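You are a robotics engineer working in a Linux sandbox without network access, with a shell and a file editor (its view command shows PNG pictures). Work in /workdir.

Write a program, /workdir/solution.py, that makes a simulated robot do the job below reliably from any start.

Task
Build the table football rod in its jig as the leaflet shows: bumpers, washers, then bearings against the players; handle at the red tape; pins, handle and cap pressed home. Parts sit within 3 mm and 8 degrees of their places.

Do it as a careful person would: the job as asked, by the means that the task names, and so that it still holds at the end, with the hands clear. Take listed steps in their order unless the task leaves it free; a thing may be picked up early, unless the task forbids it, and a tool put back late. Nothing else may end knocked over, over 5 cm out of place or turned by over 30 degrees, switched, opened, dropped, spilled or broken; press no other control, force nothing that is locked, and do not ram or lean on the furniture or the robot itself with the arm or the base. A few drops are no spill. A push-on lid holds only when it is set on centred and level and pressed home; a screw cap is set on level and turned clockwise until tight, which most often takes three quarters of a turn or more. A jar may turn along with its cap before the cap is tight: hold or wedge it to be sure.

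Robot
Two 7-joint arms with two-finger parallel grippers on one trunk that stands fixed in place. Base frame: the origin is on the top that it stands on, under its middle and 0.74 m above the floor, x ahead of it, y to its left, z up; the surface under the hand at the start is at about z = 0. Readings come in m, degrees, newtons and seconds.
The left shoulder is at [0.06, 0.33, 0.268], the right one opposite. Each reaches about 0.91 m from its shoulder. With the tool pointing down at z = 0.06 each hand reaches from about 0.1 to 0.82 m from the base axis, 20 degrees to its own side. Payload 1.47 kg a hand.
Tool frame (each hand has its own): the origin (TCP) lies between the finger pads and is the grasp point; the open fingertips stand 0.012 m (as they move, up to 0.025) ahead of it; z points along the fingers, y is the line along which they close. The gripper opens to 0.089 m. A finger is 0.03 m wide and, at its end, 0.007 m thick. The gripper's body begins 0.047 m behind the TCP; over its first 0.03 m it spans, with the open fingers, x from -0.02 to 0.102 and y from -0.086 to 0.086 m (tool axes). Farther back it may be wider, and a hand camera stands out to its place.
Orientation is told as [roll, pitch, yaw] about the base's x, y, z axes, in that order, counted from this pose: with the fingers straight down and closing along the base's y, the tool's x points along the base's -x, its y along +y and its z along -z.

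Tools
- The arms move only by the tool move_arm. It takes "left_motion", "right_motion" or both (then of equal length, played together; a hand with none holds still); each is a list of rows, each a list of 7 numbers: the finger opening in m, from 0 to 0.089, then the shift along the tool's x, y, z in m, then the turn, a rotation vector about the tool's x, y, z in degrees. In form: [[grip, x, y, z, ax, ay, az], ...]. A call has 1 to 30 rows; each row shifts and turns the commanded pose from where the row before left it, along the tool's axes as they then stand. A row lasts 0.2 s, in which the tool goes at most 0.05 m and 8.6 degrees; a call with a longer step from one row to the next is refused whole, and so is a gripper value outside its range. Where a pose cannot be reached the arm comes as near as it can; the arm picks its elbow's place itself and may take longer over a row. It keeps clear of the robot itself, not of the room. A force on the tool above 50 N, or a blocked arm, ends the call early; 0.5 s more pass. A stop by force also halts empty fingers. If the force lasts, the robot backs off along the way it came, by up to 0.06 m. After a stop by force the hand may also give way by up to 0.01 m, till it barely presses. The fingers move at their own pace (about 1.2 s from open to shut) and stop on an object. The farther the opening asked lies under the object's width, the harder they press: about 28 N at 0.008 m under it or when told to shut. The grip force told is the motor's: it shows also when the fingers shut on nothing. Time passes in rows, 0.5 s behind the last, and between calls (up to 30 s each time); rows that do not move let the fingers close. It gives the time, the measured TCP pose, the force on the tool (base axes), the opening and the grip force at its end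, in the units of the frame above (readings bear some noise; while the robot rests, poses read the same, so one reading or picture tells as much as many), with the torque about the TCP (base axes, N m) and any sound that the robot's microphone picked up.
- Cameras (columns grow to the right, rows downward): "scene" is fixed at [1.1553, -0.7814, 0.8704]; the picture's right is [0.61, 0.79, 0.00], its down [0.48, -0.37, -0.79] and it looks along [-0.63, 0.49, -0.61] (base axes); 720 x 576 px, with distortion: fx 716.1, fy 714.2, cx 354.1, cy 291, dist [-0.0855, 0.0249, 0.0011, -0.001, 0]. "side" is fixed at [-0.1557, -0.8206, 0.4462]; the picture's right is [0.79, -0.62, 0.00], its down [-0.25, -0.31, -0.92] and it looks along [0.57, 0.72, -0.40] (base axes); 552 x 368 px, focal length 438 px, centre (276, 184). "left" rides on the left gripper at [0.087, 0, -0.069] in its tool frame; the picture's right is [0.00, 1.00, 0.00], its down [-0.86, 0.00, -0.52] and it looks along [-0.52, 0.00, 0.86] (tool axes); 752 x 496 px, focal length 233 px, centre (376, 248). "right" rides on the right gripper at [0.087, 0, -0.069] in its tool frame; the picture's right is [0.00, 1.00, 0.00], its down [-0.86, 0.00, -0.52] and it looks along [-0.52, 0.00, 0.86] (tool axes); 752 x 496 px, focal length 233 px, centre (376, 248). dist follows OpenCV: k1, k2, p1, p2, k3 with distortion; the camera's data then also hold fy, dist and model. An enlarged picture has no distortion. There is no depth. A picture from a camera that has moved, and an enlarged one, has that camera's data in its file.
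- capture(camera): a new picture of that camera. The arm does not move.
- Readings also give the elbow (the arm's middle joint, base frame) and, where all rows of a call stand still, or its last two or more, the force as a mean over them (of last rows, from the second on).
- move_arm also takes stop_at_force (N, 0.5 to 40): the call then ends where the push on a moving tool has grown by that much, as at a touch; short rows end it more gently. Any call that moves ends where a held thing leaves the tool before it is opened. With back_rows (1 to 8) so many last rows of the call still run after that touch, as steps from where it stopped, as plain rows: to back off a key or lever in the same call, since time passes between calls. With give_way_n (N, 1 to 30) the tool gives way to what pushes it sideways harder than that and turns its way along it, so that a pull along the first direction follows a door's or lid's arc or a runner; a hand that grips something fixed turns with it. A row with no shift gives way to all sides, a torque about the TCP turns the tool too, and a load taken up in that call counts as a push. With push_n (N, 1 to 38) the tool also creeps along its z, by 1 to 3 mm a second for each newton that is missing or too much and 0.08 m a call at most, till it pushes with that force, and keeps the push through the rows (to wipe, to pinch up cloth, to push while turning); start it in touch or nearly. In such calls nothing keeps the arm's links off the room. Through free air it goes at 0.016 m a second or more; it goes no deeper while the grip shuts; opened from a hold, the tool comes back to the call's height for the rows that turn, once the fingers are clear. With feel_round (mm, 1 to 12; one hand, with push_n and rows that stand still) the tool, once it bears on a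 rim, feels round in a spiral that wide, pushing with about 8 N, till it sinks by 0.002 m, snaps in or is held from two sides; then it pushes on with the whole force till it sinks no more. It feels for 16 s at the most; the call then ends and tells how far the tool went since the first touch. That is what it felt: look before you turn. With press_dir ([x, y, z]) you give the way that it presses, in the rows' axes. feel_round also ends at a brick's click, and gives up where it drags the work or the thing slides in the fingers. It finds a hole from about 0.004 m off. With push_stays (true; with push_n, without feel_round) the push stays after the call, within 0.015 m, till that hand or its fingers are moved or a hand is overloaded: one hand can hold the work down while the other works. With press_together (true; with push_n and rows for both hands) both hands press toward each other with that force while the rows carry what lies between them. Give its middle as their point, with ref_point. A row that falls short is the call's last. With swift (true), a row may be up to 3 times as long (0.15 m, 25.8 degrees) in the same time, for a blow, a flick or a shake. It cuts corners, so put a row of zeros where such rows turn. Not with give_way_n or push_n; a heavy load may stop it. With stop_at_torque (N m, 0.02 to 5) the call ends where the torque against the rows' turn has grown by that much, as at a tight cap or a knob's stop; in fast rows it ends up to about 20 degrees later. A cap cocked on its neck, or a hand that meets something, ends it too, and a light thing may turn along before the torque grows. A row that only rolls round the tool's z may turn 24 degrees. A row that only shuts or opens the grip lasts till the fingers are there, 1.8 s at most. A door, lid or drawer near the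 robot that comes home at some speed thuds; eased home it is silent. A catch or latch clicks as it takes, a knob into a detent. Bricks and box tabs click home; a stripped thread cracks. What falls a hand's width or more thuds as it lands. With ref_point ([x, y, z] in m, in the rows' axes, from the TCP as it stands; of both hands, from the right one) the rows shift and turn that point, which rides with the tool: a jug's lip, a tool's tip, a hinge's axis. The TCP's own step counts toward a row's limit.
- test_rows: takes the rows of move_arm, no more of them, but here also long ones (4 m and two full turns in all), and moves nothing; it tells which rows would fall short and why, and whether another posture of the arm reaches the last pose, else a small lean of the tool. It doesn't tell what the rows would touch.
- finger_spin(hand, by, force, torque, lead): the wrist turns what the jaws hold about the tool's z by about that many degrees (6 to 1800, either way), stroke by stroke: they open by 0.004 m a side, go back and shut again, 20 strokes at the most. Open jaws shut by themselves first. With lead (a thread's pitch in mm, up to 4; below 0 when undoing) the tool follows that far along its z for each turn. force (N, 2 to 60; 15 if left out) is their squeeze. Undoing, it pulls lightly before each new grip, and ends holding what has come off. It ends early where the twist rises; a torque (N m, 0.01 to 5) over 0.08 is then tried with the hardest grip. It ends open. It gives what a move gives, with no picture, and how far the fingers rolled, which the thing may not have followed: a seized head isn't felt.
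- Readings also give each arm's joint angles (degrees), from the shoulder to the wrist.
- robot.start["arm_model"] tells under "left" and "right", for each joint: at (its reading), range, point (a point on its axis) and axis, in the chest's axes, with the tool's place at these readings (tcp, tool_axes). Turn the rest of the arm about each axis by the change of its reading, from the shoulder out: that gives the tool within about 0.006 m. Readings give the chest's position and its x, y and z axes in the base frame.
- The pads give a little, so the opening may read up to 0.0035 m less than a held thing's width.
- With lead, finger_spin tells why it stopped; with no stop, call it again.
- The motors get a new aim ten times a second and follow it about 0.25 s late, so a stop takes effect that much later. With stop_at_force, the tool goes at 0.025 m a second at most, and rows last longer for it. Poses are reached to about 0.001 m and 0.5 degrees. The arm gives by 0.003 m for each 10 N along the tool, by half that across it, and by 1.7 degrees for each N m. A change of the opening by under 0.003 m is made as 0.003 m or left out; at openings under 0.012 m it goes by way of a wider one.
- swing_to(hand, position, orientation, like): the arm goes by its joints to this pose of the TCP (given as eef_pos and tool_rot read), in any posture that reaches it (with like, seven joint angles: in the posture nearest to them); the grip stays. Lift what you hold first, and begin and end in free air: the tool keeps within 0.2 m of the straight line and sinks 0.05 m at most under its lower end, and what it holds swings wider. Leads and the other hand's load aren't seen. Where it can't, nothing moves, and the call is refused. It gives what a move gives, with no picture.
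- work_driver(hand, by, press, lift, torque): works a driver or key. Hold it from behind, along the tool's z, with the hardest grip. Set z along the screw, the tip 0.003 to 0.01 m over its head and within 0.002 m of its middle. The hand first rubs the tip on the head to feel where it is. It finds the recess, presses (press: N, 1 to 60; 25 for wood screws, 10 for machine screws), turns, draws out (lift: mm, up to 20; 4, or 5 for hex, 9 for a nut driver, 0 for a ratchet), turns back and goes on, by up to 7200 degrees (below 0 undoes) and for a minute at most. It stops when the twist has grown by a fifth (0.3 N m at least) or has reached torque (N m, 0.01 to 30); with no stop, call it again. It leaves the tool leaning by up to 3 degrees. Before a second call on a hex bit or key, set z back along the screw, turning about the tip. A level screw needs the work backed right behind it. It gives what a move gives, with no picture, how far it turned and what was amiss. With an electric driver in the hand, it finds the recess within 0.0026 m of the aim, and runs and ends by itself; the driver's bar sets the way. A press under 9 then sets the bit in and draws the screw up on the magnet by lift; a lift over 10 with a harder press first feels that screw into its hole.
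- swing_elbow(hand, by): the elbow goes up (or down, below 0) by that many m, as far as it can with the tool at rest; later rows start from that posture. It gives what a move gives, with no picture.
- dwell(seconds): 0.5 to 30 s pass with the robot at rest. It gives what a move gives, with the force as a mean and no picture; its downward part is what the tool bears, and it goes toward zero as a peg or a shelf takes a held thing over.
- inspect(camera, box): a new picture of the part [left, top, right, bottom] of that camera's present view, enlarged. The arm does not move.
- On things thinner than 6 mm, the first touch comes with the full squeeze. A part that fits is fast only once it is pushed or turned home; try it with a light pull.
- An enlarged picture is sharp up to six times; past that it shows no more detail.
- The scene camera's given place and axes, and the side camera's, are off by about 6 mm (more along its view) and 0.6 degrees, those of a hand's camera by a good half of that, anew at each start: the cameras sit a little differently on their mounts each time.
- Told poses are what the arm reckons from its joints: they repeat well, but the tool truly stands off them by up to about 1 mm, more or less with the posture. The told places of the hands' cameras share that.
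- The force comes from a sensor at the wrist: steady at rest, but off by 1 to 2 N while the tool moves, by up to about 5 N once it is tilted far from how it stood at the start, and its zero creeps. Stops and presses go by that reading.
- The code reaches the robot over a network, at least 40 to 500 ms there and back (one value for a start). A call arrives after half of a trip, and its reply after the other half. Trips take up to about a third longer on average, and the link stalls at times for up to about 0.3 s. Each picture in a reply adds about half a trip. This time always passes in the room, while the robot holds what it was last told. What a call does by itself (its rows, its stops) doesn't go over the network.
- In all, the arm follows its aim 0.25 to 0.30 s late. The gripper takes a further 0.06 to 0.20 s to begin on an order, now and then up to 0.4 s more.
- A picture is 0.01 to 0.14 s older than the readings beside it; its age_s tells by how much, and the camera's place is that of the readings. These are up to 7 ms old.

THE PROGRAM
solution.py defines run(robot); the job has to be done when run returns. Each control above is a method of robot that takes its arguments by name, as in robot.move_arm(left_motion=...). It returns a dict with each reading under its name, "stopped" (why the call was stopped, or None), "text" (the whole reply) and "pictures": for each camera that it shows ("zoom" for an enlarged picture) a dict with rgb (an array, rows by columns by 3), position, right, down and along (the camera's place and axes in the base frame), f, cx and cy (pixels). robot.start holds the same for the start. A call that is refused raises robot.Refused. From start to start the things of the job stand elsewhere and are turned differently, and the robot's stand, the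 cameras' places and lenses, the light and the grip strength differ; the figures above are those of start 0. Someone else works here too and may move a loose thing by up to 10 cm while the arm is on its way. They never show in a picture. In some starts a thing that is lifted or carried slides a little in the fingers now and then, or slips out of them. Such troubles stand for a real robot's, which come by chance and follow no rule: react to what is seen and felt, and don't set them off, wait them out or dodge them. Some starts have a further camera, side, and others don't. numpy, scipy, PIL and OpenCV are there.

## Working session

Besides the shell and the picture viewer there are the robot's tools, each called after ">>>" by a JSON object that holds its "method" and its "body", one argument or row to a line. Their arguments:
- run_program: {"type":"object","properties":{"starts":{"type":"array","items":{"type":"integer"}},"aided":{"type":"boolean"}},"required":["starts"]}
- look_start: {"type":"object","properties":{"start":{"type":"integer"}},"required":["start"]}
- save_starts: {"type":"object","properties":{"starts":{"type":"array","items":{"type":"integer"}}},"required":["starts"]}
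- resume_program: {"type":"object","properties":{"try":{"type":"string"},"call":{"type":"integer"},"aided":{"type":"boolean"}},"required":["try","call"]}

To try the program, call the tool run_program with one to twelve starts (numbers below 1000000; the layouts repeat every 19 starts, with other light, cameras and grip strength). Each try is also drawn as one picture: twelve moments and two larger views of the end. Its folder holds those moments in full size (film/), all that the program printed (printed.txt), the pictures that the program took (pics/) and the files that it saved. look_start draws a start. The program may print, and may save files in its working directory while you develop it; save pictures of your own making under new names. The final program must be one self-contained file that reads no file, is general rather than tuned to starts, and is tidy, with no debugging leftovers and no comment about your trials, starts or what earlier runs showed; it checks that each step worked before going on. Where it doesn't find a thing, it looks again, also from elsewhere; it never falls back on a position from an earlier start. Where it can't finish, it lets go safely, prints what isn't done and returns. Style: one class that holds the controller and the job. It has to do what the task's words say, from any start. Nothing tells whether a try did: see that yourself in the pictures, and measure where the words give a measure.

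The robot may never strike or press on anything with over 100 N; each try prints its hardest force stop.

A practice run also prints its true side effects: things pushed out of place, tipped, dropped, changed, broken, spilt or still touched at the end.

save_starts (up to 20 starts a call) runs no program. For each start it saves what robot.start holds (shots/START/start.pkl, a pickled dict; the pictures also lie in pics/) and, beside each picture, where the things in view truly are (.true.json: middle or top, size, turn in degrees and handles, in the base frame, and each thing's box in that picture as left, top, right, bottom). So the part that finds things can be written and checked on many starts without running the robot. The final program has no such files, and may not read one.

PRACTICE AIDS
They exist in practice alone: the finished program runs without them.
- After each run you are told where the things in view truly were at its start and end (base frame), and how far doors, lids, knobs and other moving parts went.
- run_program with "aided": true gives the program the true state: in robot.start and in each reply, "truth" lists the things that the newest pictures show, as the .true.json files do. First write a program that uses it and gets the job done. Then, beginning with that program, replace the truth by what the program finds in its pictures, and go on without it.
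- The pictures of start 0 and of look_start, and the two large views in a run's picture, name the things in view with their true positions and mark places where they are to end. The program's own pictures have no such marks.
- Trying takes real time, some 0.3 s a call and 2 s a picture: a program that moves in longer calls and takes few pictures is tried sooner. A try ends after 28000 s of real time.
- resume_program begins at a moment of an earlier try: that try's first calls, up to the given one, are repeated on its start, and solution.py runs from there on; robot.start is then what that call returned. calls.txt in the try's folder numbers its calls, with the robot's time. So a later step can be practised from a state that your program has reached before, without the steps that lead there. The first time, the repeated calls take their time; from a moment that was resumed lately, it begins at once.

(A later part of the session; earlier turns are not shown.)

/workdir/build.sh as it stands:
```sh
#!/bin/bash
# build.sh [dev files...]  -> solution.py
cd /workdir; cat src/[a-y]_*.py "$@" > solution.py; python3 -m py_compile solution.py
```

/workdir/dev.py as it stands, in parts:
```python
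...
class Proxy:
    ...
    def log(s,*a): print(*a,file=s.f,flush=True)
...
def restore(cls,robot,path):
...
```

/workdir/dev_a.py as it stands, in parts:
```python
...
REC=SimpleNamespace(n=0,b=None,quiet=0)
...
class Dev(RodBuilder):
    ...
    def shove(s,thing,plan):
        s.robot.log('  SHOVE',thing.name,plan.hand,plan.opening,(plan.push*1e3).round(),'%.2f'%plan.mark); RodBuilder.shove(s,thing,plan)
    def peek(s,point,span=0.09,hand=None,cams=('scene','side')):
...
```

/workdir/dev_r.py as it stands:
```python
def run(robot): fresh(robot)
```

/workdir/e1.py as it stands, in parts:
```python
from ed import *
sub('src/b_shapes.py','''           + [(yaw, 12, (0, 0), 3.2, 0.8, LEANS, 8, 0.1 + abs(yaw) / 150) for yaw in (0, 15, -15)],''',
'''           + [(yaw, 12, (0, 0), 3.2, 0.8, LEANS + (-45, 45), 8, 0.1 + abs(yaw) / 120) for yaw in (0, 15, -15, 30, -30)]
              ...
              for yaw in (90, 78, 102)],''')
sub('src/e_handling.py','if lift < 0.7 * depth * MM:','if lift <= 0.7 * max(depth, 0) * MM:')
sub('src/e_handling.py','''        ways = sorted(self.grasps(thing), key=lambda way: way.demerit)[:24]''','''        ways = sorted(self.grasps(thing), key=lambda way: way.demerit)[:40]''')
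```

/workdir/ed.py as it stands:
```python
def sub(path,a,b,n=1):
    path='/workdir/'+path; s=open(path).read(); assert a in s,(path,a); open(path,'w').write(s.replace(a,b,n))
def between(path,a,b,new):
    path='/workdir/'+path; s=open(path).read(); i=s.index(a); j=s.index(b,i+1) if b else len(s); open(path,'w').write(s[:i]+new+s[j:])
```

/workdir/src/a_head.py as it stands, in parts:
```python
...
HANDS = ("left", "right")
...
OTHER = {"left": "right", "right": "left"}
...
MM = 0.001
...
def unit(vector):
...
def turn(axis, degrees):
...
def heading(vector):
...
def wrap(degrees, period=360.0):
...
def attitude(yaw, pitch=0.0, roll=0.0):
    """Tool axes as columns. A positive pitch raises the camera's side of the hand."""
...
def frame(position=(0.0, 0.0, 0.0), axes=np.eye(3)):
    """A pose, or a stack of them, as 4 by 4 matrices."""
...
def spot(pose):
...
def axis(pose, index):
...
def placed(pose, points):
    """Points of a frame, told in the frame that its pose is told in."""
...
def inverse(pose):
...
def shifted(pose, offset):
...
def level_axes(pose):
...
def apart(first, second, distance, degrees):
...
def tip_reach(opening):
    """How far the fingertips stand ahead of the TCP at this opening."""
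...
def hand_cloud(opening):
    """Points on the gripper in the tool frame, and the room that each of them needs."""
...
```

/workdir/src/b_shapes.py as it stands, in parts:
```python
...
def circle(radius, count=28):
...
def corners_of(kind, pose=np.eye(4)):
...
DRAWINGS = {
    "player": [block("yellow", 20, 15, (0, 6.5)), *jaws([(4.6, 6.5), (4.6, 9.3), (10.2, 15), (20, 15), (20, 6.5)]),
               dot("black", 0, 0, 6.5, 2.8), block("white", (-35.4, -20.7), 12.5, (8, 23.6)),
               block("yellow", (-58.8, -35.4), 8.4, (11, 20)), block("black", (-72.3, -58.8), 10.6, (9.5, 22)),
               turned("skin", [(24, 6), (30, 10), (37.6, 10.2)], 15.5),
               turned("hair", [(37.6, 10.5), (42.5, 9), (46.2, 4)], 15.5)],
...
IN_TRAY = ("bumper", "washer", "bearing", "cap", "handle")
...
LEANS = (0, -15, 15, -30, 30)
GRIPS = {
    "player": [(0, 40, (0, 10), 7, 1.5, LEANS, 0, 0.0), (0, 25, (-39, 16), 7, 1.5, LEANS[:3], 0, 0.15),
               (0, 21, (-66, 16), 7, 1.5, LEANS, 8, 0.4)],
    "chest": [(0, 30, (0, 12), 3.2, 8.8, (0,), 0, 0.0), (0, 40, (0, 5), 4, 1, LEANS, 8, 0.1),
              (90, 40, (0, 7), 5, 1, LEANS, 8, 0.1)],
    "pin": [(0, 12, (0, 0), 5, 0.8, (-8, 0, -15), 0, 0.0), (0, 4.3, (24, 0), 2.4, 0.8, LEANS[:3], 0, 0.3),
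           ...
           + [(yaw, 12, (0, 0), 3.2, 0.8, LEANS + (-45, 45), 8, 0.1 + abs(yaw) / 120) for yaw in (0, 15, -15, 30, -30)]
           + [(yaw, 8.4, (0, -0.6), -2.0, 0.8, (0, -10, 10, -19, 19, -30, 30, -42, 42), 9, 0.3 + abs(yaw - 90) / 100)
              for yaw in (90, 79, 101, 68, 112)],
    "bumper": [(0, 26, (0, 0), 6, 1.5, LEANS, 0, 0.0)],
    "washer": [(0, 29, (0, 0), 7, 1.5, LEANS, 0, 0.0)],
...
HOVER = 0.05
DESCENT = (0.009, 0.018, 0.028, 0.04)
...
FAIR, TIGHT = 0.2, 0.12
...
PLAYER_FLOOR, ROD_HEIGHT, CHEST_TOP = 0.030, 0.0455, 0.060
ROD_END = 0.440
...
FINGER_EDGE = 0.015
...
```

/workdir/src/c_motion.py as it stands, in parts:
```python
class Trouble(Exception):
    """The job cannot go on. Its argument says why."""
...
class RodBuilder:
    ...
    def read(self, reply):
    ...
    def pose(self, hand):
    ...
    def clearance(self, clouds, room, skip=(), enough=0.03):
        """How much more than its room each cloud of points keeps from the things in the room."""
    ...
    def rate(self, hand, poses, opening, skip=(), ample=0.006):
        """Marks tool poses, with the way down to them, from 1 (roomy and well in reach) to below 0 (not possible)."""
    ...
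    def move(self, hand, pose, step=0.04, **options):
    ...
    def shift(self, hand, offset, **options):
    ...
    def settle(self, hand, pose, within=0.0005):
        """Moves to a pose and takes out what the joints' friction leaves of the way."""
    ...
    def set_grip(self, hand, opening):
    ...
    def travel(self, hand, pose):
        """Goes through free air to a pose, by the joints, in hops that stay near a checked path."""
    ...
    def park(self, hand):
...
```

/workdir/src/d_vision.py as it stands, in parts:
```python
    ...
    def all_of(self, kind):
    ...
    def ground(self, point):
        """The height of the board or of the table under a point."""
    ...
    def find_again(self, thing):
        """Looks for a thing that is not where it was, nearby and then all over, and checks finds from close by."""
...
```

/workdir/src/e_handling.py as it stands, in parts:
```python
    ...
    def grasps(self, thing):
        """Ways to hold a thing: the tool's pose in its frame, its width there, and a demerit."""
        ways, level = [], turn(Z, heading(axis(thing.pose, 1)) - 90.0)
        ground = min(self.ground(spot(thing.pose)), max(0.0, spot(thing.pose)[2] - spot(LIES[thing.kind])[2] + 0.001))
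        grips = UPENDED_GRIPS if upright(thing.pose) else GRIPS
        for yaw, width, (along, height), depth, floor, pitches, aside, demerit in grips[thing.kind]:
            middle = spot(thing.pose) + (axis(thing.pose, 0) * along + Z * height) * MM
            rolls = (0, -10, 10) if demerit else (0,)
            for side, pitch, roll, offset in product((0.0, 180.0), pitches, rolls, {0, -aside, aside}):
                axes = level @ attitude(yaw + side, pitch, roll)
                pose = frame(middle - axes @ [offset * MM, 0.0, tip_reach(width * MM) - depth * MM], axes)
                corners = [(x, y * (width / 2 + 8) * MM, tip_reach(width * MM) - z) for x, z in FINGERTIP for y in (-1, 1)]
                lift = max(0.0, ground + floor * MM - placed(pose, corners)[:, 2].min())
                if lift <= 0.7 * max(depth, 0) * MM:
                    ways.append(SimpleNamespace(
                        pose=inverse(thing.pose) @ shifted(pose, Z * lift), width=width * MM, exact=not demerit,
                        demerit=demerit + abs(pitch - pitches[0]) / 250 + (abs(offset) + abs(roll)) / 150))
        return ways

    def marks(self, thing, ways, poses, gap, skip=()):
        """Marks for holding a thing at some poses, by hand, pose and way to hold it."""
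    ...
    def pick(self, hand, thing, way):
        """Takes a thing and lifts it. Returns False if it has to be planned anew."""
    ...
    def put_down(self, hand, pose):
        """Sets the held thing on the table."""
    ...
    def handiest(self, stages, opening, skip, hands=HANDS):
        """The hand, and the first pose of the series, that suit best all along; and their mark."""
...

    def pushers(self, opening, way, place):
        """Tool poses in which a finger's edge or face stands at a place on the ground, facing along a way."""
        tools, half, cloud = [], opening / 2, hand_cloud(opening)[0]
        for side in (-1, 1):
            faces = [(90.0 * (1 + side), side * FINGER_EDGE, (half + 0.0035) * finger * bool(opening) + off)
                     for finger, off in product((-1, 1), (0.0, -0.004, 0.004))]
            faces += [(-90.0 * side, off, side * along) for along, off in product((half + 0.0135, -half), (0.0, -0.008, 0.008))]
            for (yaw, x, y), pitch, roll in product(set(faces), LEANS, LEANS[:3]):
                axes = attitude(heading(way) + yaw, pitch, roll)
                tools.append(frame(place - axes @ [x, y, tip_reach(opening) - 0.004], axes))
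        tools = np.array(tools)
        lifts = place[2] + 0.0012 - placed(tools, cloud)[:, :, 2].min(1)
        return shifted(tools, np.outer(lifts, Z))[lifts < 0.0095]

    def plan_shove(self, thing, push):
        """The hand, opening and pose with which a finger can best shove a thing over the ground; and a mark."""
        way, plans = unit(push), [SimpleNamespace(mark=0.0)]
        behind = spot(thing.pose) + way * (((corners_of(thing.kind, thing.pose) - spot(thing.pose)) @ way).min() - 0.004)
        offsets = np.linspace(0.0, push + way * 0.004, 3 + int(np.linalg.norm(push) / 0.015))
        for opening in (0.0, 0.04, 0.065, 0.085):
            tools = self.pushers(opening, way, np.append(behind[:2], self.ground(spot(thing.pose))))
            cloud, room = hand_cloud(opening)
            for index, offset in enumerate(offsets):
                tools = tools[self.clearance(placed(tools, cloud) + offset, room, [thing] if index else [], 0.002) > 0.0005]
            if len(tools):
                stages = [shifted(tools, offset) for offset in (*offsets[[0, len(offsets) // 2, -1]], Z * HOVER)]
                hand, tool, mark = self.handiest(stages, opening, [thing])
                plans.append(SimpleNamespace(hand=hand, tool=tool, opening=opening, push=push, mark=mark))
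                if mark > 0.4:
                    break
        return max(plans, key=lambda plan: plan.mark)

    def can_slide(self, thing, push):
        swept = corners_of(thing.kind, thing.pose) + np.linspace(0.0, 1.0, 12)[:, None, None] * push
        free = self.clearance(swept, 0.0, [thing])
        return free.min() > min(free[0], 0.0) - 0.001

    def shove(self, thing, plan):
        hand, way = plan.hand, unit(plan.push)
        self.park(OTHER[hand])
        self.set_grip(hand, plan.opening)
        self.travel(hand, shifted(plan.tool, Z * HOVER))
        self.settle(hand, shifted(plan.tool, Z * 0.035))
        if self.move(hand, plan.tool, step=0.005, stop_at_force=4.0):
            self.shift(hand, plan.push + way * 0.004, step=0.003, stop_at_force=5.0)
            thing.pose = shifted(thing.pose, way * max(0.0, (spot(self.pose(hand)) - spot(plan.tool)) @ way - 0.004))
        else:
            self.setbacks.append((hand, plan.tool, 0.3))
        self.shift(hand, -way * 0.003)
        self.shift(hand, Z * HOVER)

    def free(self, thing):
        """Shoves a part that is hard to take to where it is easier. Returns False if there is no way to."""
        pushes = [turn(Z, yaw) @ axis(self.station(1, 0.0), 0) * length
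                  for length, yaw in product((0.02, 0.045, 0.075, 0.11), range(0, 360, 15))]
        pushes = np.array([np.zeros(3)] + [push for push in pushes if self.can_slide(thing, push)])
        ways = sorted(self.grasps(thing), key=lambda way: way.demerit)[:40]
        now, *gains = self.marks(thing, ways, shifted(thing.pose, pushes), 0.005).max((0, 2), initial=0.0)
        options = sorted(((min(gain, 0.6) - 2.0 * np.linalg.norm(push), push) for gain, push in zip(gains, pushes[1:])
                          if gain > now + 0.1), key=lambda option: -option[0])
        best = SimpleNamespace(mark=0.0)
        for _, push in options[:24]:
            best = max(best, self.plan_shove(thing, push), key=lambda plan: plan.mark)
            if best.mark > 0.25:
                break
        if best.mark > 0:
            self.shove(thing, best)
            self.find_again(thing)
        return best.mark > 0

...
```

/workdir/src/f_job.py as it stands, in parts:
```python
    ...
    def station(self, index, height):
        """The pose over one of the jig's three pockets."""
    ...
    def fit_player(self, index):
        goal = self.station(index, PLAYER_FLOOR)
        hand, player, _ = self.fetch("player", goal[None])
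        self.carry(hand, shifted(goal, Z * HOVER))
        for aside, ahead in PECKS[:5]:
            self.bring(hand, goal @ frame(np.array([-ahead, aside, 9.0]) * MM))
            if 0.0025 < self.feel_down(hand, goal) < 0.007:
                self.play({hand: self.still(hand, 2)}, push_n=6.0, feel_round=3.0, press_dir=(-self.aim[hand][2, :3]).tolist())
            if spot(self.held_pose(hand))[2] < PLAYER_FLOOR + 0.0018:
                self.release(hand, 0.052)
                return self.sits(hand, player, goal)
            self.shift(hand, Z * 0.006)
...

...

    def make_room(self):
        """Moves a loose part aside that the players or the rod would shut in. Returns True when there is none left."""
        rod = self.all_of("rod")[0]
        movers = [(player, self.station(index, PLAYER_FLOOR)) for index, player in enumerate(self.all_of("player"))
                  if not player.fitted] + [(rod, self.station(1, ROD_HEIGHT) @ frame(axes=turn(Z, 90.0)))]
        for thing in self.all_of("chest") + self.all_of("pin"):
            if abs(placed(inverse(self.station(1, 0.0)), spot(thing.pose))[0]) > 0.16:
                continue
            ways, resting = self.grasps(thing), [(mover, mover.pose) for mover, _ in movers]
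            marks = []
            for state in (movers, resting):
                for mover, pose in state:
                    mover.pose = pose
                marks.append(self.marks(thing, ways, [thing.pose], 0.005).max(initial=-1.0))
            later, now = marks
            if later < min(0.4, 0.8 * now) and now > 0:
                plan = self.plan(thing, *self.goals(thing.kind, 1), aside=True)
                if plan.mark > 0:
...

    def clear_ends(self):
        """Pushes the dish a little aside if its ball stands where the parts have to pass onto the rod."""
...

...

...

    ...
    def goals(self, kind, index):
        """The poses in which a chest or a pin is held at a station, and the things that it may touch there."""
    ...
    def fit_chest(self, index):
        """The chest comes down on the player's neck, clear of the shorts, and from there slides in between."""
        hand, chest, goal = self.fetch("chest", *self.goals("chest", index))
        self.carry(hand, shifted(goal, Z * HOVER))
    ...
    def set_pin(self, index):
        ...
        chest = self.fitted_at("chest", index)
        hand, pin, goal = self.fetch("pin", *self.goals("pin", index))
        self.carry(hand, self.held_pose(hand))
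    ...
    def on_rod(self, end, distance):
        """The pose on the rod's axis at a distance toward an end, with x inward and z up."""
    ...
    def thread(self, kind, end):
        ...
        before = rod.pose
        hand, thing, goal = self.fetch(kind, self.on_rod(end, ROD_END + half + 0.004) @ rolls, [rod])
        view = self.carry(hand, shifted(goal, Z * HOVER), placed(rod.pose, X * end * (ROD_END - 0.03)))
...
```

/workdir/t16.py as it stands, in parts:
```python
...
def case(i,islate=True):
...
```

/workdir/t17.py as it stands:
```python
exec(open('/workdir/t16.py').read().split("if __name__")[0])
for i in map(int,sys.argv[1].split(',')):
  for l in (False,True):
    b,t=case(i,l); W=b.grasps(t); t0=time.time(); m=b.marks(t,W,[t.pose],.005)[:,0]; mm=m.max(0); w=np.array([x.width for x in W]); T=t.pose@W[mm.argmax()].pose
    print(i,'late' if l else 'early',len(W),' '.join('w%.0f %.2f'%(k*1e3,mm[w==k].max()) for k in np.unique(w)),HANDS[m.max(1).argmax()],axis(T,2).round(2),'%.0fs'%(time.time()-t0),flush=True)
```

```bash
cd /workdir && python - <<'E'
from ed import *
between('src/b_shapes.py','''           + [(yaw, 8.4, (0, -0.6)''','''    "bumper": [(0, 26''','''           + [(yaw, 8.4, (0, -0.6), -2.0, 0.8, (0, -10, 10, -16, 16, -21, 21, -26, 26, -32, 32, -38, 38), 10.5,
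               0.3 + abs(yaw - 90) / 100) for yaw in range(66, 115, 6)],
''')
sub('src/e_handling.py','''            rolls = (0, -10, 10) if demerit else (0,)
            for side, pitch, roll, offset in product((0.0, 180.0), pitches, rolls, {0, -aside, aside}):
''','''            rolls = (0, -10, 10) if demerit and depth > 0 else (0,)
            for side, pitch, roll, offset in product((0.0, 180.0), pitches, rolls, {0, -aside, aside}):
''')
E
python t17.py 4,3,0,1,2,5,6,8; cat t10.py | head -30
```

```text
4 early 820 w4 -1.14 w8 0.10 w12 -0.00 left [-0.44  0.03 -0.9 ] 4s
4 late 820 w4 -1.14 w8 0.10 w12 -0.00 left [-0.44  0.03 -0.9 ] 6s
3 early 820 w4 -0.61 w8 -0.01 w12 -0.02 right [-0.5  -0.18 -0.85] 3s
3 late 820 w4 -0.61 w8 -0.01 w12 -0.02 right [-0.5  -0.18 -0.85] 5s
0 early 820 w4 -0.39 w8 0.28 w12 -0.02 left [-0.6  -0.12 -0.79] 3s
0 late 820 w4 -0.39 w8 0.23 w12 -0.02 left [-0.17 -0.02 -0.98] 4s
1 early 820 w4 -0.25 w8 0.38 w12 -0.01 left [-0.36 -0.02 -0.93] 3s
1 late 820 w4 -0.25 w8 -0.01 w12 -0.01 left [ 0.04 -0.26 -0.97] 4s
2 early 820 w4 -0.61 w8 0.51 w12 -0.10 right [-0.01 -0.17 -0.98] 4s
2 late 820 w4 -0.93 w8 -0.11 w12 -0.10 left [-0.65  0.27 -0.71] 4s
5 early 820 w4 -4.68 w8 0.08 w12 0.18 right [-0.17 -0.47 -0.87] 2s
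5 late 820 w4 -4.68 w8 -0.00 w12 0.13 right [ 0.24  0.67 -0.71] 3s
6 early 820 w4 0.09 w8 0.10 w12 -0.01 right [ 0.07  0.61 -0.79] 2s
6 late 820 w4 0.09 w8 0.02 w12 -0.01 left [ 0.  0. -1.] 3s
8 early 820 w4 -9.30 w8 0.06 w12 0.16 right [ 0.02 -0.52 -0.85] 2s
8 late 820 w4 -9.30 w8 0.33 w12 0.22 right [-0.28 -0.55 -0.79] 2s
exec(open('/workdir/off.py').read())
import json
def layout(s):
    b=ckpt('runs/052_start213/ck_player_1.pkl'); off={4:.1,6:.05,2:-.05,5:-.05,10:-.05,18:-.05,14:-.1}.get(s,0)
    T=json.load(open(f'shots/{s}/pics/000_scene.true.json')); T=T if isinstance(T,list) else T['things']
    b.things=[t for t in b.things if t.kind not in('player','chest','pin','dish')]
    for t in b.things: t.pose=shifted(t.pose,Y*(off-.1))
    for x in T:
        k={'football player':'player','player chest':'chest','push pin':'pin'}.get(x['name'])
        if k:
            yaw=x['yaw']+(90 if k!='pin' else 0); p=frame([*x['centre'][:2],0],turn(Z,yaw))@frame(X*{'player':.0135,'chest':0,'pin':-.0145}[k])@LIES[k]
            p=shifted(p,Z*b.ground(spot(p)))
            b.things.append(SimpleNamespace(name=k+str(len(b.all_of(k))+1),kind=k,pose=p,fitted=False))
    return b
def sim(s):
    b=layout(s); out=[]
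    def fetch(kind,goals,skip=()):
        plans=[b.plan(t,goals,skip) for t in b.all_of(kind) if not t.fitted]
        if not plans: return
        p=max(plans,key=lambda p:p.mark+.5*p.direct*(p.mark>.2)); out.append('%s%s%s%.2f%s'%(kind[:2],p.hand[0].upper(),'' if p.direct else 'v',p.mark,'!!%s'%(spot(p.thing.pose)[:2]*1e3).round() if p.mark<.3 else '')); p.thing.pose=goals[0]; p.thing.fitted=True
    def pick(hand,thing,way): out.append('mv'+thing.kind[:2]+'%.2f'%b.last.mark); return True
    def put(hand,pose): b.last.thing.pose=pose
    pl=b.plan
    def plan(*a,**k): b.last=pl(*a,**k); return b.last
    b.pick,b.put_down,b.plan=pick,put,plan
    for _ in range(6):
        if b.make_room(): break
    for i in range(3): fetch('player',b.station(i,PLAYER_FLOOR)[None])
    for _ in range(6):
        if b.make_room(): break
```

```bash
cd /workdir && cat > t21.py <<'E'
exec(open('/workdir/t16.py').read().split("if __name__")[0])
for i in map(int,sys.argv[1].split(',')):
    b,t=case(i,False); W=b.grasps(t); W=[w for w in W if w.width<.01 and w.width>.005]
    print((spot(t.pose)*1e3).round(1),heading(axis(t.pose,0)).round(),axis(t.pose,0).round(2),len(W),(placed(inverse(b.all_of('jig')[0].pose),spot(t.pose))*1e3).round(1))
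    T=t.pose@np.array([w.pose for w in W]); cloud,room=hand_cloud(.0134); C=placed(T,cloud); allt=b.things; R={}
    for o in allt:
        if o is t: continue
        b.things=[o]; c=np.min([b.clearance(C+Z*r,room) for r in (0,)+DESCENT],0)
        if c.min()<.006: R[o.name]=c
    b.things=allt; m=np.min(list(R.values()),0); M=b.marks(t,W,[t.pose],.005)[:,0]
    for j in np.argsort(-m)[:6]: print(axis(T[j],2).round(2),heading(axis(T[j],1)).round(),{k:round(v[j]*1e3,1) for k,v in R.items() if v[j]<.006},M[:,j].round(2))
E
python t21.py 3,4
```

```text
[380.  -85.6   6.5] 98.0 [-0.14  0.98 -0.14] 522 [ 69.3 -15.5   6.5]
[-0.34  0.1  -0.93] 74.0 {'jig 1': np.float64(-0.5), 'pin block 1': np.float64(-0.1)} [-0.07 -0.07]
[-0.34  0.1  -0.93] -106.0 {'jig 1': np.float64(-0.5), 'pin block 1': np.float64(-0.1)} [-0.07 -0.07]
[-0.35  0.06 -0.93] -100.0 {'jig 1': np.float64(-0.5), 'pin block 1': np.float64(-0.7)} [-0.09 -0.09]
[-0.35  0.06 -0.93] 80.0 {'jig 1': np.float64(-0.5), 'pin block 1': np.float64(-0.7)} [-0.09 -0.09]
[-0.27  0.05 -0.96] 80.0 {'jig 1': np.float64(-1.4), 'pin block 1': np.float64(-0.0)} [-0.18 -0.18]
[-0.27  0.08 -0.96] -106.0 {'jig 1': np.float64(-1.4), 'pin block 1': np.float64(1.1)} [-0.18 -0.18]
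[ 382.3 -113.2    6.5] 68.0 [ 0.36  0.92 -0.14] 522 [ 72.3 -93.5   6.5]
[-0.44 -0.02 -0.9 ] -88.0 {'jig 1': np.float64(1.5), 'pin block 1': np.float64(2.6)} [0.09 0.09]
[-0.44 -0.02 -0.9 ] 92.0 {'jig 1': np.float64(1.5), 'pin block 1': np.float64(2.6)} [0.09 0.08]
[-0.44  0.03 -0.9 ] 86.0 {'jig 1': np.float64(1.3), 'pin block 1': np.float64(2.6)} [0.1 0.1]
[-0.44  0.03 -0.9 ] -94.0 {'jig 1': np.float64(1.3), 'pin block 1': np.float64(2.6)} [0.1 0.1]
[-0.53 -0.02 -0.85] -88.0 {'jig 1': np.float64(2.8), 'pin block 1': np.float64(1.1)} [0.07 0.07]
[-0.53  0.03 -0.85] 86.0 {'jig 1': np.float64(2.7), 'pin block 1': np.float64(1.1)} [0.09 0.08]
```

```bash
cd /workdir && cp -r src src_bak3 && python - <<'E'
from ed import *
between('src/e_handling.py','    def free(self, thing):',None,'''    def openness(self, thing, pushes):
        """The share of the space round a thing that is empty, after each of some pushes."""
        half = DRAWINGS[thing.kind][0].high[1]
        rings = [(*point, height) for more, height in ((0.005, 0.004), (0.011, 0.004), (0.018, 0.008), (0.028, 0.018))
                 for point in circle(half + more, 24)]
        points = spot(thing.pose) * [1, 1, 0] + Z * self.ground(spot(thing.pose)) + pushes[:, None] + rings
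        return (self.clearance(points.reshape(-1, 1, 3), 0.0, [thing]) > 0).reshape(len(pushes), -1).mean(1)

    def free(self, thing):
        """Shoves a part that is hard to take to where it has more room. Returns False if there is no way to."""
        pushes = [turn(Z, yaw) @ axis(self.station(1, 0.0), 0) * length
                  for length, yaw in product((0.02, 0.035, 0.05, 0.075, 0.1), range(0, 360, 15))]
        pushes = np.array([np.zeros(3)] + [push for push in pushes if self.can_slide(thing, push)])
        room = self.openness(thing, pushes)
        gains = room - room[0] - 0.05 - np.linalg.norm(pushes, axis=1)
        best = SimpleNamespace(mark=0.0)
        for index in np.argsort(-gains)[:min(24, np.sum(gains > 0))]:
            best = max(best, self.plan_shove(thing, pushes[index]), key=lambda plan: plan.mark)
            if best.mark > FAIR:
                break
        if best.mark > 0:
            self.shove(thing, best)
            self.find_again(thing)
        return best.mark > 0

    def loose(self, kind):
        return [thing for thing in self.all_of(kind) if not thing.fitted]

    def fetch(self, things, goals, skip=(), aside=False):
        """Gets one of some things into a hand that can bring it to one of the goals; or only lays it on open table."""
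        for _ in range(10):
            plans = [self.plan(thing, goals, skip, aside) for thing in things]
            plan = max(plans, key=lambda plan: plan.mark + 0.5 * plan.direct * (plan.mark > FAIR))
            if plan.mark < TIGHT:
                before = plan.thing.pose
                self.find_again(plan.thing)
                if apart(before, plan.thing.pose, 0.005, 10.0) or self.free(plan.thing):
                    continue
                plan = self.plan(plan.thing, goals, skip, aside)
            if plan.mark <= 0:
                break
            if self.pick(plan.hand, plan.thing, plan.way):
                if not plan.direct:
                    self.put_down(plan.hand, plan.goal)
                if plan.direct or aside:
                    return plan.hand, plan.thing, plan.goal
        if not aside:
            raise Trouble(f"a {things[0].kind} could not be taken")
''')
between('src/f_job.py','    def make_room(self):','    def clear_ends','''    def make_room(self):
        """Moves loose parts aside that the players or the rod would shut in."""
        movers = [(player, self.station(index, PLAYER_FLOOR)) for index, player in enumerate(self.loose("player"))]
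        movers += [(self.all_of("rod")[0], self.station(1, ROD_HEIGHT) @ frame(axes=turn(Z, 90.0)))]
        for thing in self.all_of("chest") + self.all_of("pin"):
            if abs(placed(inverse(self.station(1, 0.0)), spot(thing.pose))[0]) < 0.16:
                ways, marks = self.grasps(thing), []
                for state in (movers, [(mover, mover.pose) for mover, _ in movers]):
                    for mover, pose in state:
                        mover.pose = pose
                    marks.append(self.marks(thing, ways, [thing.pose], 0.005).max(initial=0.0))
                later, now = marks
                if later < min(0.4, 0.8 * now) or max(later, now) < TIGHT:
                    self.fetch([thing], *self.goals(thing.kind, 1), aside=True)
        return True

''')
sub('src/f_job.py','self.fetch("player", goal[None])','self.fetch(self.loose("player"), goal[None])')
sub('src/f_job.py','self.fetch("chest", *self.goals("chest", index))','self.fetch(self.loose("chest"), *self.goals("chest", index))')
sub('src/f_job.py','self.fetch("pin", *self.goals("pin", index))','self.fetch(self.loose("pin"), *self.goals("pin", index))')
sub('src/f_job.py','self.fetch(kind, self.on_rod(end, ROD_END + half + 0.004) @ rolls, [rod])','self.fetch(self.loose(kind), self.on_rod(end, ROD_END + half + 0.004) @ rolls, [rod])')
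E
cat > t22.py <<'E'
exec(open('/workdir/t16.py').read().split("if __name__")[0])
for i in map(int,sys.argv[1].split(',')):
    b,t=case(i,len(sys.argv)>2); b.find_again=lambda t:None
    def shove(t,p): print('   shove',p.hand,p.opening,(p.push*1e3).round(),'%.2f'%p.mark,axis(p.tool,2).round(2),heading(axis(p.tool,1)).round()); t.pose=shifted(t.pose,p.push)
    b.shove=shove
    t0=time.time(); r=b.free(t); print(i,'free',r,'%.0fs'%(time.time()-t0),'%.2f'%b.plan(t,*b.goals('pin',1)).mark,flush=True)
E
python t22.py 3,4,0,1,2,5,6,8
```

```text
3 free False 8s -0.01
   shove right 0.04 [ -0. -50.   0.] 0.97 [ 0.  0. -1.] -0.0
4 free True 1s 0.18
0 free False 4s 0.35
1 free False 9s 0.47
2 free False 11s 0.61
   shove right 0.0 [ 72. -19.   0.] 0.27 [-0.31 -0.17 -0.93] 161.0
5 free True 12s 0.93
6 free False 11s 0.17
8 free False 0s 0.22
```

```bash
cd /workdir && cat > t23.py <<'E'
exec(open('/workdir/t16.py').read().split("if __name__")[0])
b,thing=case(int(sys.argv[1]),False); self=b
pushes = [turn(Z, yaw) @ axis(self.station(1, 0.0), 0) * length for length, yaw in product((0.02, 0.035, 0.05, 0.075, 0.1), range(0, 360, 15))]
pushes = np.array([np.zeros(3)] + [push for push in pushes if self.can_slide(thing, push)])
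room = self.openness(thing, pushes); gains = room - room[0] - 0.05 - np.linalg.norm(pushes, axis=1); print(room[0])
for i in np.argsort(-gains)[:30]:
    p=b.plan_shove(thing,pushes[i]); print((pushes[i]*1e3).round(),room[i].round(2),gains[i].round(2),round(p.mark,2),getattr(p,'opening',''))
E
python t23.py 3
```

```text
0.7083333333333334
[35. 35.  0.] 1.0 0.19 0.0 
[25. 43.  0.] 1.0 0.19 0.0 
[25. 25.  0.] 0.97 0.18 0.0 
[72. 19.  0.] 1.0 0.17 0.0 
[20. 72.  0.] 1.0 0.17 0.0 
[65. 37.  0.] 1.0 0.17 0.0 
[53. 53.  0.] 1.0 0.17 0.0 
[38. 65.  0.] 1.0 0.17 0.0 
[18. 30.  0.] 0.96 0.16 0.0 
[43. 25.  0.] 0.97 0.16 0.0 
[13. 48.  0.] 0.96 0.15 0.0 
[ 9. 34.  0.] 0.94 0.14 0.0 
[97. 26.  0.] 1.0 0.14 0.0 
[87. 50.  0.] 1.0 0.14 0.0 
[14. 14.  0.] 0.91 0.13 0.0 
[10. 17.  0.] 0.91 0.13 0.0 
[30. 17.  0.] 0.92 0.12 0.0 
[48. 13.  0.] 0.91 0.1 0.0 
[ 5. 19.  0.] 0.85 0.08 0.0 
[17. 10.  0.] 0.84 0.07 0.0 
[19.  5.  0.] 0.8 0.02 0.0 
[34.  9.  0.] 0.81 0.02 0.0 
[26. 97.  0.] 0.86 0.01 0.0 
[ 0. 35.  0.] 0.78 -0.01 0.0 
[ 0. 20.  0.] 0.76 -0.02 0.0 
[ 0. 50.  0.] 0.77 -0.04 0.0 
[0. 0. 0.] 0.71 -0.05 0.0 
[ 0. 75.  0.] 0.78 -0.05 0.0 
[  0. 100.   0.] 0.78 -0.08 0.0 
[  5. -19.   0.] 0.64 -0.14 0.0 /workdir/solution.py:21: RuntimeWarning: invalid value encountered in divide
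  return np.asarray(vector, float) / np.linalg.norm(vector)
```

```bash
cd /workdir && cat > t23.py <<'E'
exec(open('/workdir/t16.py').read().split("if __name__")[0])
b,thing=case(int(sys.argv[1]),False); self=b; push=axis(b.station(1,0),1)*.035
way=unit(push)
behind = spot(thing.pose) + way * (((corners_of(thing.kind, thing.pose) - spot(thing.pose)) @ way).min() - 0.004)
offsets = np.linspace(0.0, push + way * 0.004, 3 + int(np.linalg.norm(push) / 0.015))
for opening in (0.0, 0.04, 0.065, 0.085):
    tools = self.pushers(opening, way, np.append(behind[:2], self.ground(spot(thing.pose)))); cloud, room = hand_cloud(opening); n=[len(tools)]
    for index, offset in enumerate(offsets):
        tools = tools[self.clearance(placed(tools, cloud) + offset, room, [thing] if index else [], 0.002) > 0.0005]; n.append(len(tools))
    print(opening,n,[(axis(t,2).round(2).tolist(),round(heading(axis(t,1)))) for t in tools[:4]])
    if len(tools):
        for h in HANDS: print(h,[b.rate(h,shifted(tools,o),opening,[thing]).round(2) for o in (offsets[0],offsets[-1],Z*.05)])
E
python t23.py 3
```

```text
0.0 [144, 0, 0, 0, 0, 0] []
0.04 [148, 12, 4, 0, 0, 0] []
0.065 [148, 12, 4, 0, 0, 0] []
0.085 [148, 12, 4, 0, 0, 0] []
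```

```bash
cd /workdir && cat > dev_t.py <<'E'
def run(robot):
    b=restore(Dev,robot,glob.glob('/workdir/runs/054_start229*/ck_room_for_the_players.pkl')[0]); REC.b=b
    b.all_of('pin block')[0].pose=b.all_of('jig')[0].pose@frame([.1,-.075,0])
    t=min(b.all_of('pin'),key=lambda t:np.linalg.norm(spot(t.pose)[:2]*1e3-[411,-20])); out=[]
    b.find_again(t)
    for mode,op,ang in (('drag',0,0),('drag',0,180),('drag',.005,45),('drag',.005,225),('drag',0,90),('drag',.005,270),('shove',0,0),('shove',0,180),('shove',0,90)):
        push=turn(Z,ang+heading(axis(t.pose,0)))@X*.03; was=t.pose
        if not b.can_slide(t,push): push=-push; ang+=180
        if mode=='shove':
            p=b.plan_shove(t,push)
            if p.mark<=0: out.append('-'); continue
            b.shove(t,p)
        else:
            tools=frame(spot(t.pose)*[1,1,0]+Z*(.0125+tip_reach(op)),np.array([attitude(heading(axis(t.pose,0))+y) for y in (0,180)]))
            h,tool,m=b.handiest([tools,shifted(tools,push),shifted(tools,Z*HOVER)],op,[t]); b.park(OTHER[h]); b.set_grip(h,op); b.travel(h,shifted(tool,Z*HOVER))
            b.settle(h,shifted(tool,Z*.008)); b.shift(h,-Z*.012,step=.001,stop_at_force=2.5)
            b.shift(h,push,step=.003,push_n=4.0); b.shift(h,Z*HOVER); t.pose=shifted(t.pose,push)
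        b.find_again(t); d=spot(t.pose)-spot(was)
        out.append('%s %s %d: %.0f/%.0f h%.0f'%(mode,op,ang%360,d@unit(push)*1e3,np.cross(unit(push),d)[2]*1e3,wrap(heading(axis(t.pose,0))-heading(axis(was,0))))); b.robot.log('TEST',out[-1])
    print(out)
E
./build.sh dev.py dev_a.py dev_t.py
```

```text
(no output)
```

>>> {"method": "resume_program", "body": {
  "try": "054_start229",
  "call": 63
}}

```text
start 229: the program ran to its end; ended at 236 s after 130 calls; force stops 0; side effects: none; picture: runs/056_start229/film.png
truly, at the start (base frame, m): football player middle [0.438, 0.199, 0.013], turned -93.0 degrees; player chest middle [0.303, 0.251, 0.007], turned 52.0 degrees; football player middle [0.43, 0.268, 0.013], turned -97.0 degrees; player chest middle [0.119, -0.03, 0.007], turned -13.0 degrees; football player middle [0.413, 0.335, 0.013], turned 90.0 degrees; player chest middle [0.449, -0.074, 0.007], turned -114.0 degrees; player rod middle [0.188, -0.07, 0.022], turned 90.0 degrees; rod bumper middle [0.405, -0.27, 0.019], turned 90.0 degrees; rod bumper middle [0.473, -0.27, 0.019], turned 90.0 degrees; rod washer middle [0.405, -0.318, 0.021], turned 90.0 degrees; rod washer middle [0.473, -0.318, 0.021], turned 90.0 degrees; rod bearing middle [0.405, -0.366, 0.025], turned -126.0 degrees; rod bearing middle [0.473, -0.366, 0.025], turned -126.0 degrees; end cap middle [0.473, -0.439, 0.017], turned -90.0 degrees; push pin middle [0.402, -0.01, 0.004], turned 129.0 degrees; push pin middle [0.222, -0.249, 0.004], turned -77.0 degrees
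truly, at the end (base frame, m): football player middle [0.438, 0.199, 0.013], turned -93.0 degrees; player chest middle [0.303, 0.251, 0.007], turned 52.0 degrees; football player middle [0.43, 0.268, 0.013], turned -97.0 degrees; player chest middle [0.119, -0.03, 0.007], turned -13.0 degrees; football player middle [0.413, 0.335, 0.013], turned 90.0 degrees; player chest middle [0.449, -0.074, 0.007], turned -114.0 degrees; player rod middle [0.188, -0.07, 0.022], turned 90.0 degrees; rod bumper middle [0.405, -0.27, 0.019], turned 90.0 degrees; rod bumper middle [0.473, -0.27, 0.019], turned 90.0 degrees; rod washer middle [0.405, -0.318, 0.021], turned 90.0 degrees; rod washer middle [0.473, -0.318, 0.021], turned 90.0 degrees; rod bearing middle [0.405, -0.366, 0.025], turned -126.0 degrees; rod bearing middle [0.473, -0.366, 0.025], turned -126.0 degrees; end cap middle [0.473, -0.439, 0.017], turned -90.0 degrees; push pin middle [0.414, 0.01, 0.005], turned 160.0 degrees; push pin middle [0.222, -0.249, 0.004], turned -77.0 degrees
['drag 0 0: 29/-1 h0', 'drag 0 180: 29/1 h-1', 'drag 0.005 225: 14/6 h3', 'drag 0.005 225: 9/5 h-6', 'drag 0 90: 13/-0 h-1', 'drag 0.005 270: 20/2 h0', 'shove 0 0: 31/0 h0', 'shove 0 180: 29/-0 h-2', 'shove 0 90: 25/-16 h-53']
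```

```bash
cd /workdir && python - <<'E'
from ed import *
between('src/e_handling.py','    def pushers(self','    def openness(self','''    def plan_shove(self, thing, push):
        """How shut fingers can best move a thing over the ground, and a mark. A part is dragged by its top, and
        a pin rolls at half the fingers' pace as it goes sideways. Anything else is pushed from behind."""
        way, corners, start = unit(push), corners_of(thing.kind, thing.pose), spot(thing.pose).copy()
        if thing.kind in GRIPS:
            across = axis(frame(axes=level_axes(thing.pose)), 1)
            slack = across * (push @ across) * (thing.kind == "pin")
            start, yaws = np.append(start[:2], corners[:, 2].max()) - slack / 2, range(0, 360, 30)
        else:
            slack = way * 0.004
            start, yaws = start + way * (((corners - start) @ way).min() - FINGER_EDGE) - slack + Z * 0.007, (0, 180)
        axes = np.array([attitude(heading(way) + yaw, pitch, roll) for yaw, pitch, roll in product(yaws, LEANS[:3], LEANS[:3])])
        tools, stroke = frame(start - axes[:, :, 2] * tip_reach(0.0), axes), push + slack
        stages = [shifted(tools, offset) for offset in (*np.linspace(0.0, stroke, 5), Z * HOVER)]
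        hand, tool, mark = self.handiest(stages, 0.0, [thing])
        return SimpleNamespace(hand=hand, tool=tool, push=push, stroke=stroke, mark=mark)

    def can_slide(self, thing, push):
        swept = corners_of(thing.kind, thing.pose) + np.linspace(0.0, 1.0, 12)[:, None, None] * push
        free = self.clearance(swept, 0.0, [thing])
        return free.min() > min(free[0], 0.0) - 0.001

    def shove(self, thing, plan):
        hand = plan.hand
        self.park(OTHER[hand])
        self.set_grip(hand, 0.0)
        self.travel(hand, shifted(plan.tool, Z * HOVER))
        self.settle(hand, shifted(plan.tool, Z * 0.035))
        if not self.move(hand, shifted(plan.tool, Z * 0.004), step=0.005, stop_at_force=4.0):
            self.setbacks.append((hand, plan.tool, 0.3))
        elif thing.kind in GRIPS:
            self.shift(hand, -Z * 0.008, step=0.001, stop_at_force=2.5)
            self.shift(hand, plan.stroke, step=0.003, push_n=4.0, press_dir=(-self.aim[hand][2, :3]).tolist())
        else:
            self.shift(hand, -Z * 0.004)
            self.shift(hand, plan.stroke, step=0.003, stop_at_force=5.0)
            self.shift(hand, -unit(plan.stroke) * 0.003)
        self.shift(hand, Z * HOVER)
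        self.set_grip(hand, 0.04)
        self.find_again(thing)

''')
between('src/e_handling.py','    def free(self, thing):','    def loose(','''    def free(self, thing):
        """Drags a part that is hard to take to where it has more room. Returns False if there is no way to."""
        if thing.kind in IN_TRAY:
            return False
        asides = (0, -6, 6, -12, 12) if thing.kind == "pin" else (0, -20, 20, -40, 40)
        pushes = np.array(list(product((0, -15, 15, -30, 30, -50, 50, -75, 75), asides, [0]))) @ level_axes(thing.pose).T * MM
        pushes = pushes[[self.can_slide(thing, push) for push in pushes]]
        room = self.openness(thing, pushes)
        gains = room - room[0] - 0.02 - np.linalg.norm(pushes, axis=1)
        best = SimpleNamespace(mark=0.0)
        for index in np.argsort(-gains)[:min(8, np.sum(gains > 0))]:
            best = max(best, self.plan_shove(thing, pushes[index]), key=lambda plan: plan.mark)
            if best.mark > FAIR:
                break
        if best.mark > 0:
            self.shove(thing, best)
        return best.mark > 0

''')
sub('dev_a.py',"thing.name,plan.hand,plan.opening,","thing.name,plan.hand,")
sub('t22.py',"p.hand,p.opening,","p.hand,")
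E
python t22.py 3,4,0,1,2,5,6,8
```

```text
3 free False 19s -0.01
   shove right [  0. -32.   0.] 0.23 [ 0.  0. -1.] 0.0
4 free True 3s 0.16
   shove right [-6. -1.  0.] 0.30 [-0.32 -0.16 -0.93] -22.0
0 free True 15s 0.48
   shove right [  6. -75.   0.] 0.27 [-0.28  0.23 -0.93] 9.0
1 free True 7s 0.59
   shove left [-13.  14.   0.] 0.42 [-0.   -0.36 -0.93] -42.0
2 free True 4s 0.84
   shove right [ -8. -14.   0.] 0.24 [-0.23  0.12 -0.97] -118.0
5 free True 2s 0.78
   shove right [ 23. -20.   0.] 0.25 [-0.19  0.17 -0.97] 48.0
6 free True 3s 0.92
8 free False 0s 0.22
```

```bash
cd /workdir && cat > t23.py <<'E'
exec(open('/workdir/t16.py').read().split("if __name__")[0])
b,thing=case(int(sys.argv[1]),False); self=b
asides = (0, -6, 6, -12, 12)
L=np.array(list(product((0, -15, 15, -30, 30, -50, 50, -75, 75), asides, [0]))); pushes = L @ level_axes(thing.pose).T * MM
ok=[self.can_slide(thing, push) for push in pushes]; pushes=pushes[ok]; L=L[ok]
room = self.openness(thing, pushes); gains = room - room[0] - 0.02 - np.linalg.norm(pushes, axis=1); print(room[0])
for i in np.argsort(-gains)[:9]:
    p=b.plan_shove(thing,pushes[i]); print(L[i],(pushes[i]*1e3).round(),room[i].round(2),gains[i].round(2),round(p.mark,2),axis(p.tool,2).round(2),heading(axis(p.tool,1)).round())
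    cloud,rm=hand_cloud(0); allt=b.things
    for o in allt:
        if o is thing: continue
        b.things=[o]; c=b.clearance(np.array([placed(shifted(p.tool,s),cloud) for s in np.linspace(0,p.stroke,5)]),rm)
        if c.min()<.004: print('     ',o.name,(c*1e3).round(1))
    b.things=allt
E
python t23.py 3
```

```text
0.7083333333333334
[ 15 -12   0] [10. 17.  0.] 0.91 0.16 -0.05 [ 0.  0. -1.] 120.0
      jig 1 [-2.3 -3.3 -1.3  4.1  7.4]
      pin block 1 [6.4 2.8 2.6 2.7 3.6]
[ 30 -12   0] [ 8. 31.  0.] 0.91 0.15 -0.29 [ 0.  0. -1.] 16.0
      jig 1 [-2.1 -1.7 -1.4  4.7  6.4]
[15 -6  0] [ 4. 16.  0.] 0.85 0.11 -0.16 [-0.25  0.06 -0.97] -14.0
      jig 1 [-1.2 -0.7  1.5  1.9  4.3]
      pin block 1 [4.9 3.  2.2 1.2 4.6]
[ 50 -12   0] [ 5. 51.  0.] 0.86 0.08 -0.03 [ 0.26 -0.02 -0.97] 175.0
      jig 1 [-4.  -3.6 -3.5 -0.1  6.5]
[30 -6  0] [ 2. 31.  0.] 0.82 0.06 -0.14 [-0.23 -0.12 -0.97] 117.0
      jig 1 [-3.  -3.3 -4.  -2.2  2.9]
      pin block 1 [ 2.9  2.7  9.6 14.8 21.3]
[  0 -12   0] [12.  2.  0.] 0.79 0.05 -0.37 [ 0.  0. -1.] 98.0
      jig 1 [-1.5 -0.5  0.4  6.4 11.6]
      pin block 1 [ 6.7  0.8 -2.4 -2.8 -2.5]
[ 0 -6  0] [6. 1. 0.] 0.77 0.04 -0.13 [ 0.  0. -1.] -52.0
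      jig 1 [-1.   0.5  0.1  0.8  3.8]
      pin block 1 [4.3 1.5 0.9 0.9 0.9]
[ 75 -12   0] [ 1. 76.  0.] 0.8 -0.0 -0.33 [ 0.  0. -1.] -1.0
      jig 1 [-2.5 -2.1  2.8  6.   9.2]/workdir/solution.py:21: RuntimeWarning: invalid value encountered in divide
  return np.asarray(vector, float) / np.linalg.norm(vector)
numpy/linalg/_linalg.py:2431: RuntimeWarning: invalid value encountered in det
  r = _umath_linalg.det(a, signature=signature)
Traceback (most recent call last):
  File "/workdir/t23.py", line 8, in <module>
    p=b.plan_shove(thing,pushes[i]); print(L[i],(pushes[i]*1e3).round(),room[i].round(2),gains[i].round(2),round(p.mark,2),axis(p.tool,2).round(2),heading(axis(p.tool,1)).round())
  File "/workdir/solution.py", line 1380, in plan_shove
    def plan_shove(self, thing, push):
                           ^^^^^^^^^^^
  File "/workdir/solution.py", line 1359, in handiest
    marks = np.min([self.rate(hand, poses, opening, skip) for poses in stages], 0)
                    ~~~~~~~~~^^^^^^^^^^^^^^^^^^^^^^^^^^^^
  File "/workdir/solution.py", line 706, in rate
    angles, spare = self.postures(hand, poses)
                    ~~~~~~~~~~~~~^^^^^^^^^^^^^
  File "/workdir/solution.py", line 650, in postures
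    tilt = Rotation.from_matrix(poses[:, :3, :3] @ tool[:, :3, :3].swapaxes(1, 2)).as_rotvec()
           ~~~~~~~~~~~~~~~~~~~~^^^^^^^^^^^^^^^^^^^^^^^^^^^^^^^^^^^^^^^^^^^^^^^^^^^
  File "scipy/spatial/transform/_rotation.pyx", line 1159, in scipy.spatial.transform._rotation.Rotation.from_matrix
numpy.linalg.LinAlgError: SVD did not converge
```

```bash
cd /workdir && python - <<'E'
from ed import *
between('src/e_handling.py','        way, corners, start = unit(push)','        stages = [shifted(tools, offset) for offset in (*np.linspace(0.0, stroke','''        way, corners, start = unit(push), corners_of(thing.kind, thing.pose), spot(thing.pose)
        if thing.kind in GRIPS:
            across, yaws = level_axes(thing.pose)[:, 1], range(0, 360, 30)
            slack = across * (push @ across) * (thing.kind == "pin")
            starts = np.append(start[:2], corners[:, 2].max()) - slack / 2 + np.outer((0.0, -0.0045, 0.0045), across)
        else:
            slack, yaws = way * 0.004, (0, 180)
            starts = np.array([start + way * (((corners - start) @ way).min() - FINGER_EDGE) - slack + Z * 0.007])
        axes = np.array([attitude(heading(way) + yaw, pitch, roll) for yaw, pitch, roll in product(yaws, LEANS[:3], LEANS[:3])])
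        tools, stroke = frame(starts[:, None] - axes[:, :, 2] * tip_reach(0.0), axes).reshape(-1, 4, 4), push + slack
''')
E
python t22.py 3,4,2,5
```

```text
   shove right [ 4. 16.  0.] 0.22 [ 0.  0. -1.] -14.0
3 free True 23s 0.29
   shove right [  0. -32.   0.] 0.23 [ 0.  0. -1.] 0.0
4 free True 8s 0.16
   shove left [-13.  14.   0.] 0.66 [-0.   -0.36 -0.93] -42.0
2 free True 11s 0.84
   shove right [ -8. -14.   0.] 0.56 [-0.26  0.25 -0.93] -92.0
5 free True 4s 0.78
```

```bash
cd /workdir && sed -n 30,60p t10.py; cat > t24.py <<'E'
exec(open('/workdir/t16.py').read().split("if __name__")[0])
for i in map(int,sys.argv[1].split(',')):
    b,t=case(i,False); b.find_again=lambda t:None; t0=time.time()
    def shove(t,p): print('   shove',t.name,p.hand,(p.push*1e3).round(),'%.2f'%p.mark); t.pose=shifted(t.pose,p.push)
    def pick(h,t,w): b.cur=t; print('   pick',t.name,h,w.width); return True
    def put(h,p): b.cur.pose=p
    b.shove,b.pick,b.put_down=shove,pick,put
    print(i,b.make_room(),'%.0fs'%(time.time()-t0),flush=True)
E
python t24.py 3,1
```

```text
        if b.make_room(): break
    rod=b.all_of('rod')[0]; g=b.groove_line(rod)
    try: b.rod_grasps(rod,g)
    except Trouble: out.append('ROD!!')
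    rod.pose=g; rod.fitted=True
    for i in range(3): fetch('chest',*b.goals('chest',i))
    for i in range(3): fetch('pin',*b.goals('pin',i))
    print(s,' '.join(out),flush=True)
if __name__=='__main__':
    for s in map(int,sys.argv[1].split(',')): sim(s)
   shove pin 3 right [ 4. 16.  0.] 0.22
   pick pin 3 left 0.008400000000000001
3 True 54s
   pick pin 2 left 0.008400000000000001
   pick pin 3 right 0.008400000000000001
1 True 25s
```

```bash
cd /workdir && ./build.sh dev.py dev_a.py dev_r.py
```

```text
(no output)
```

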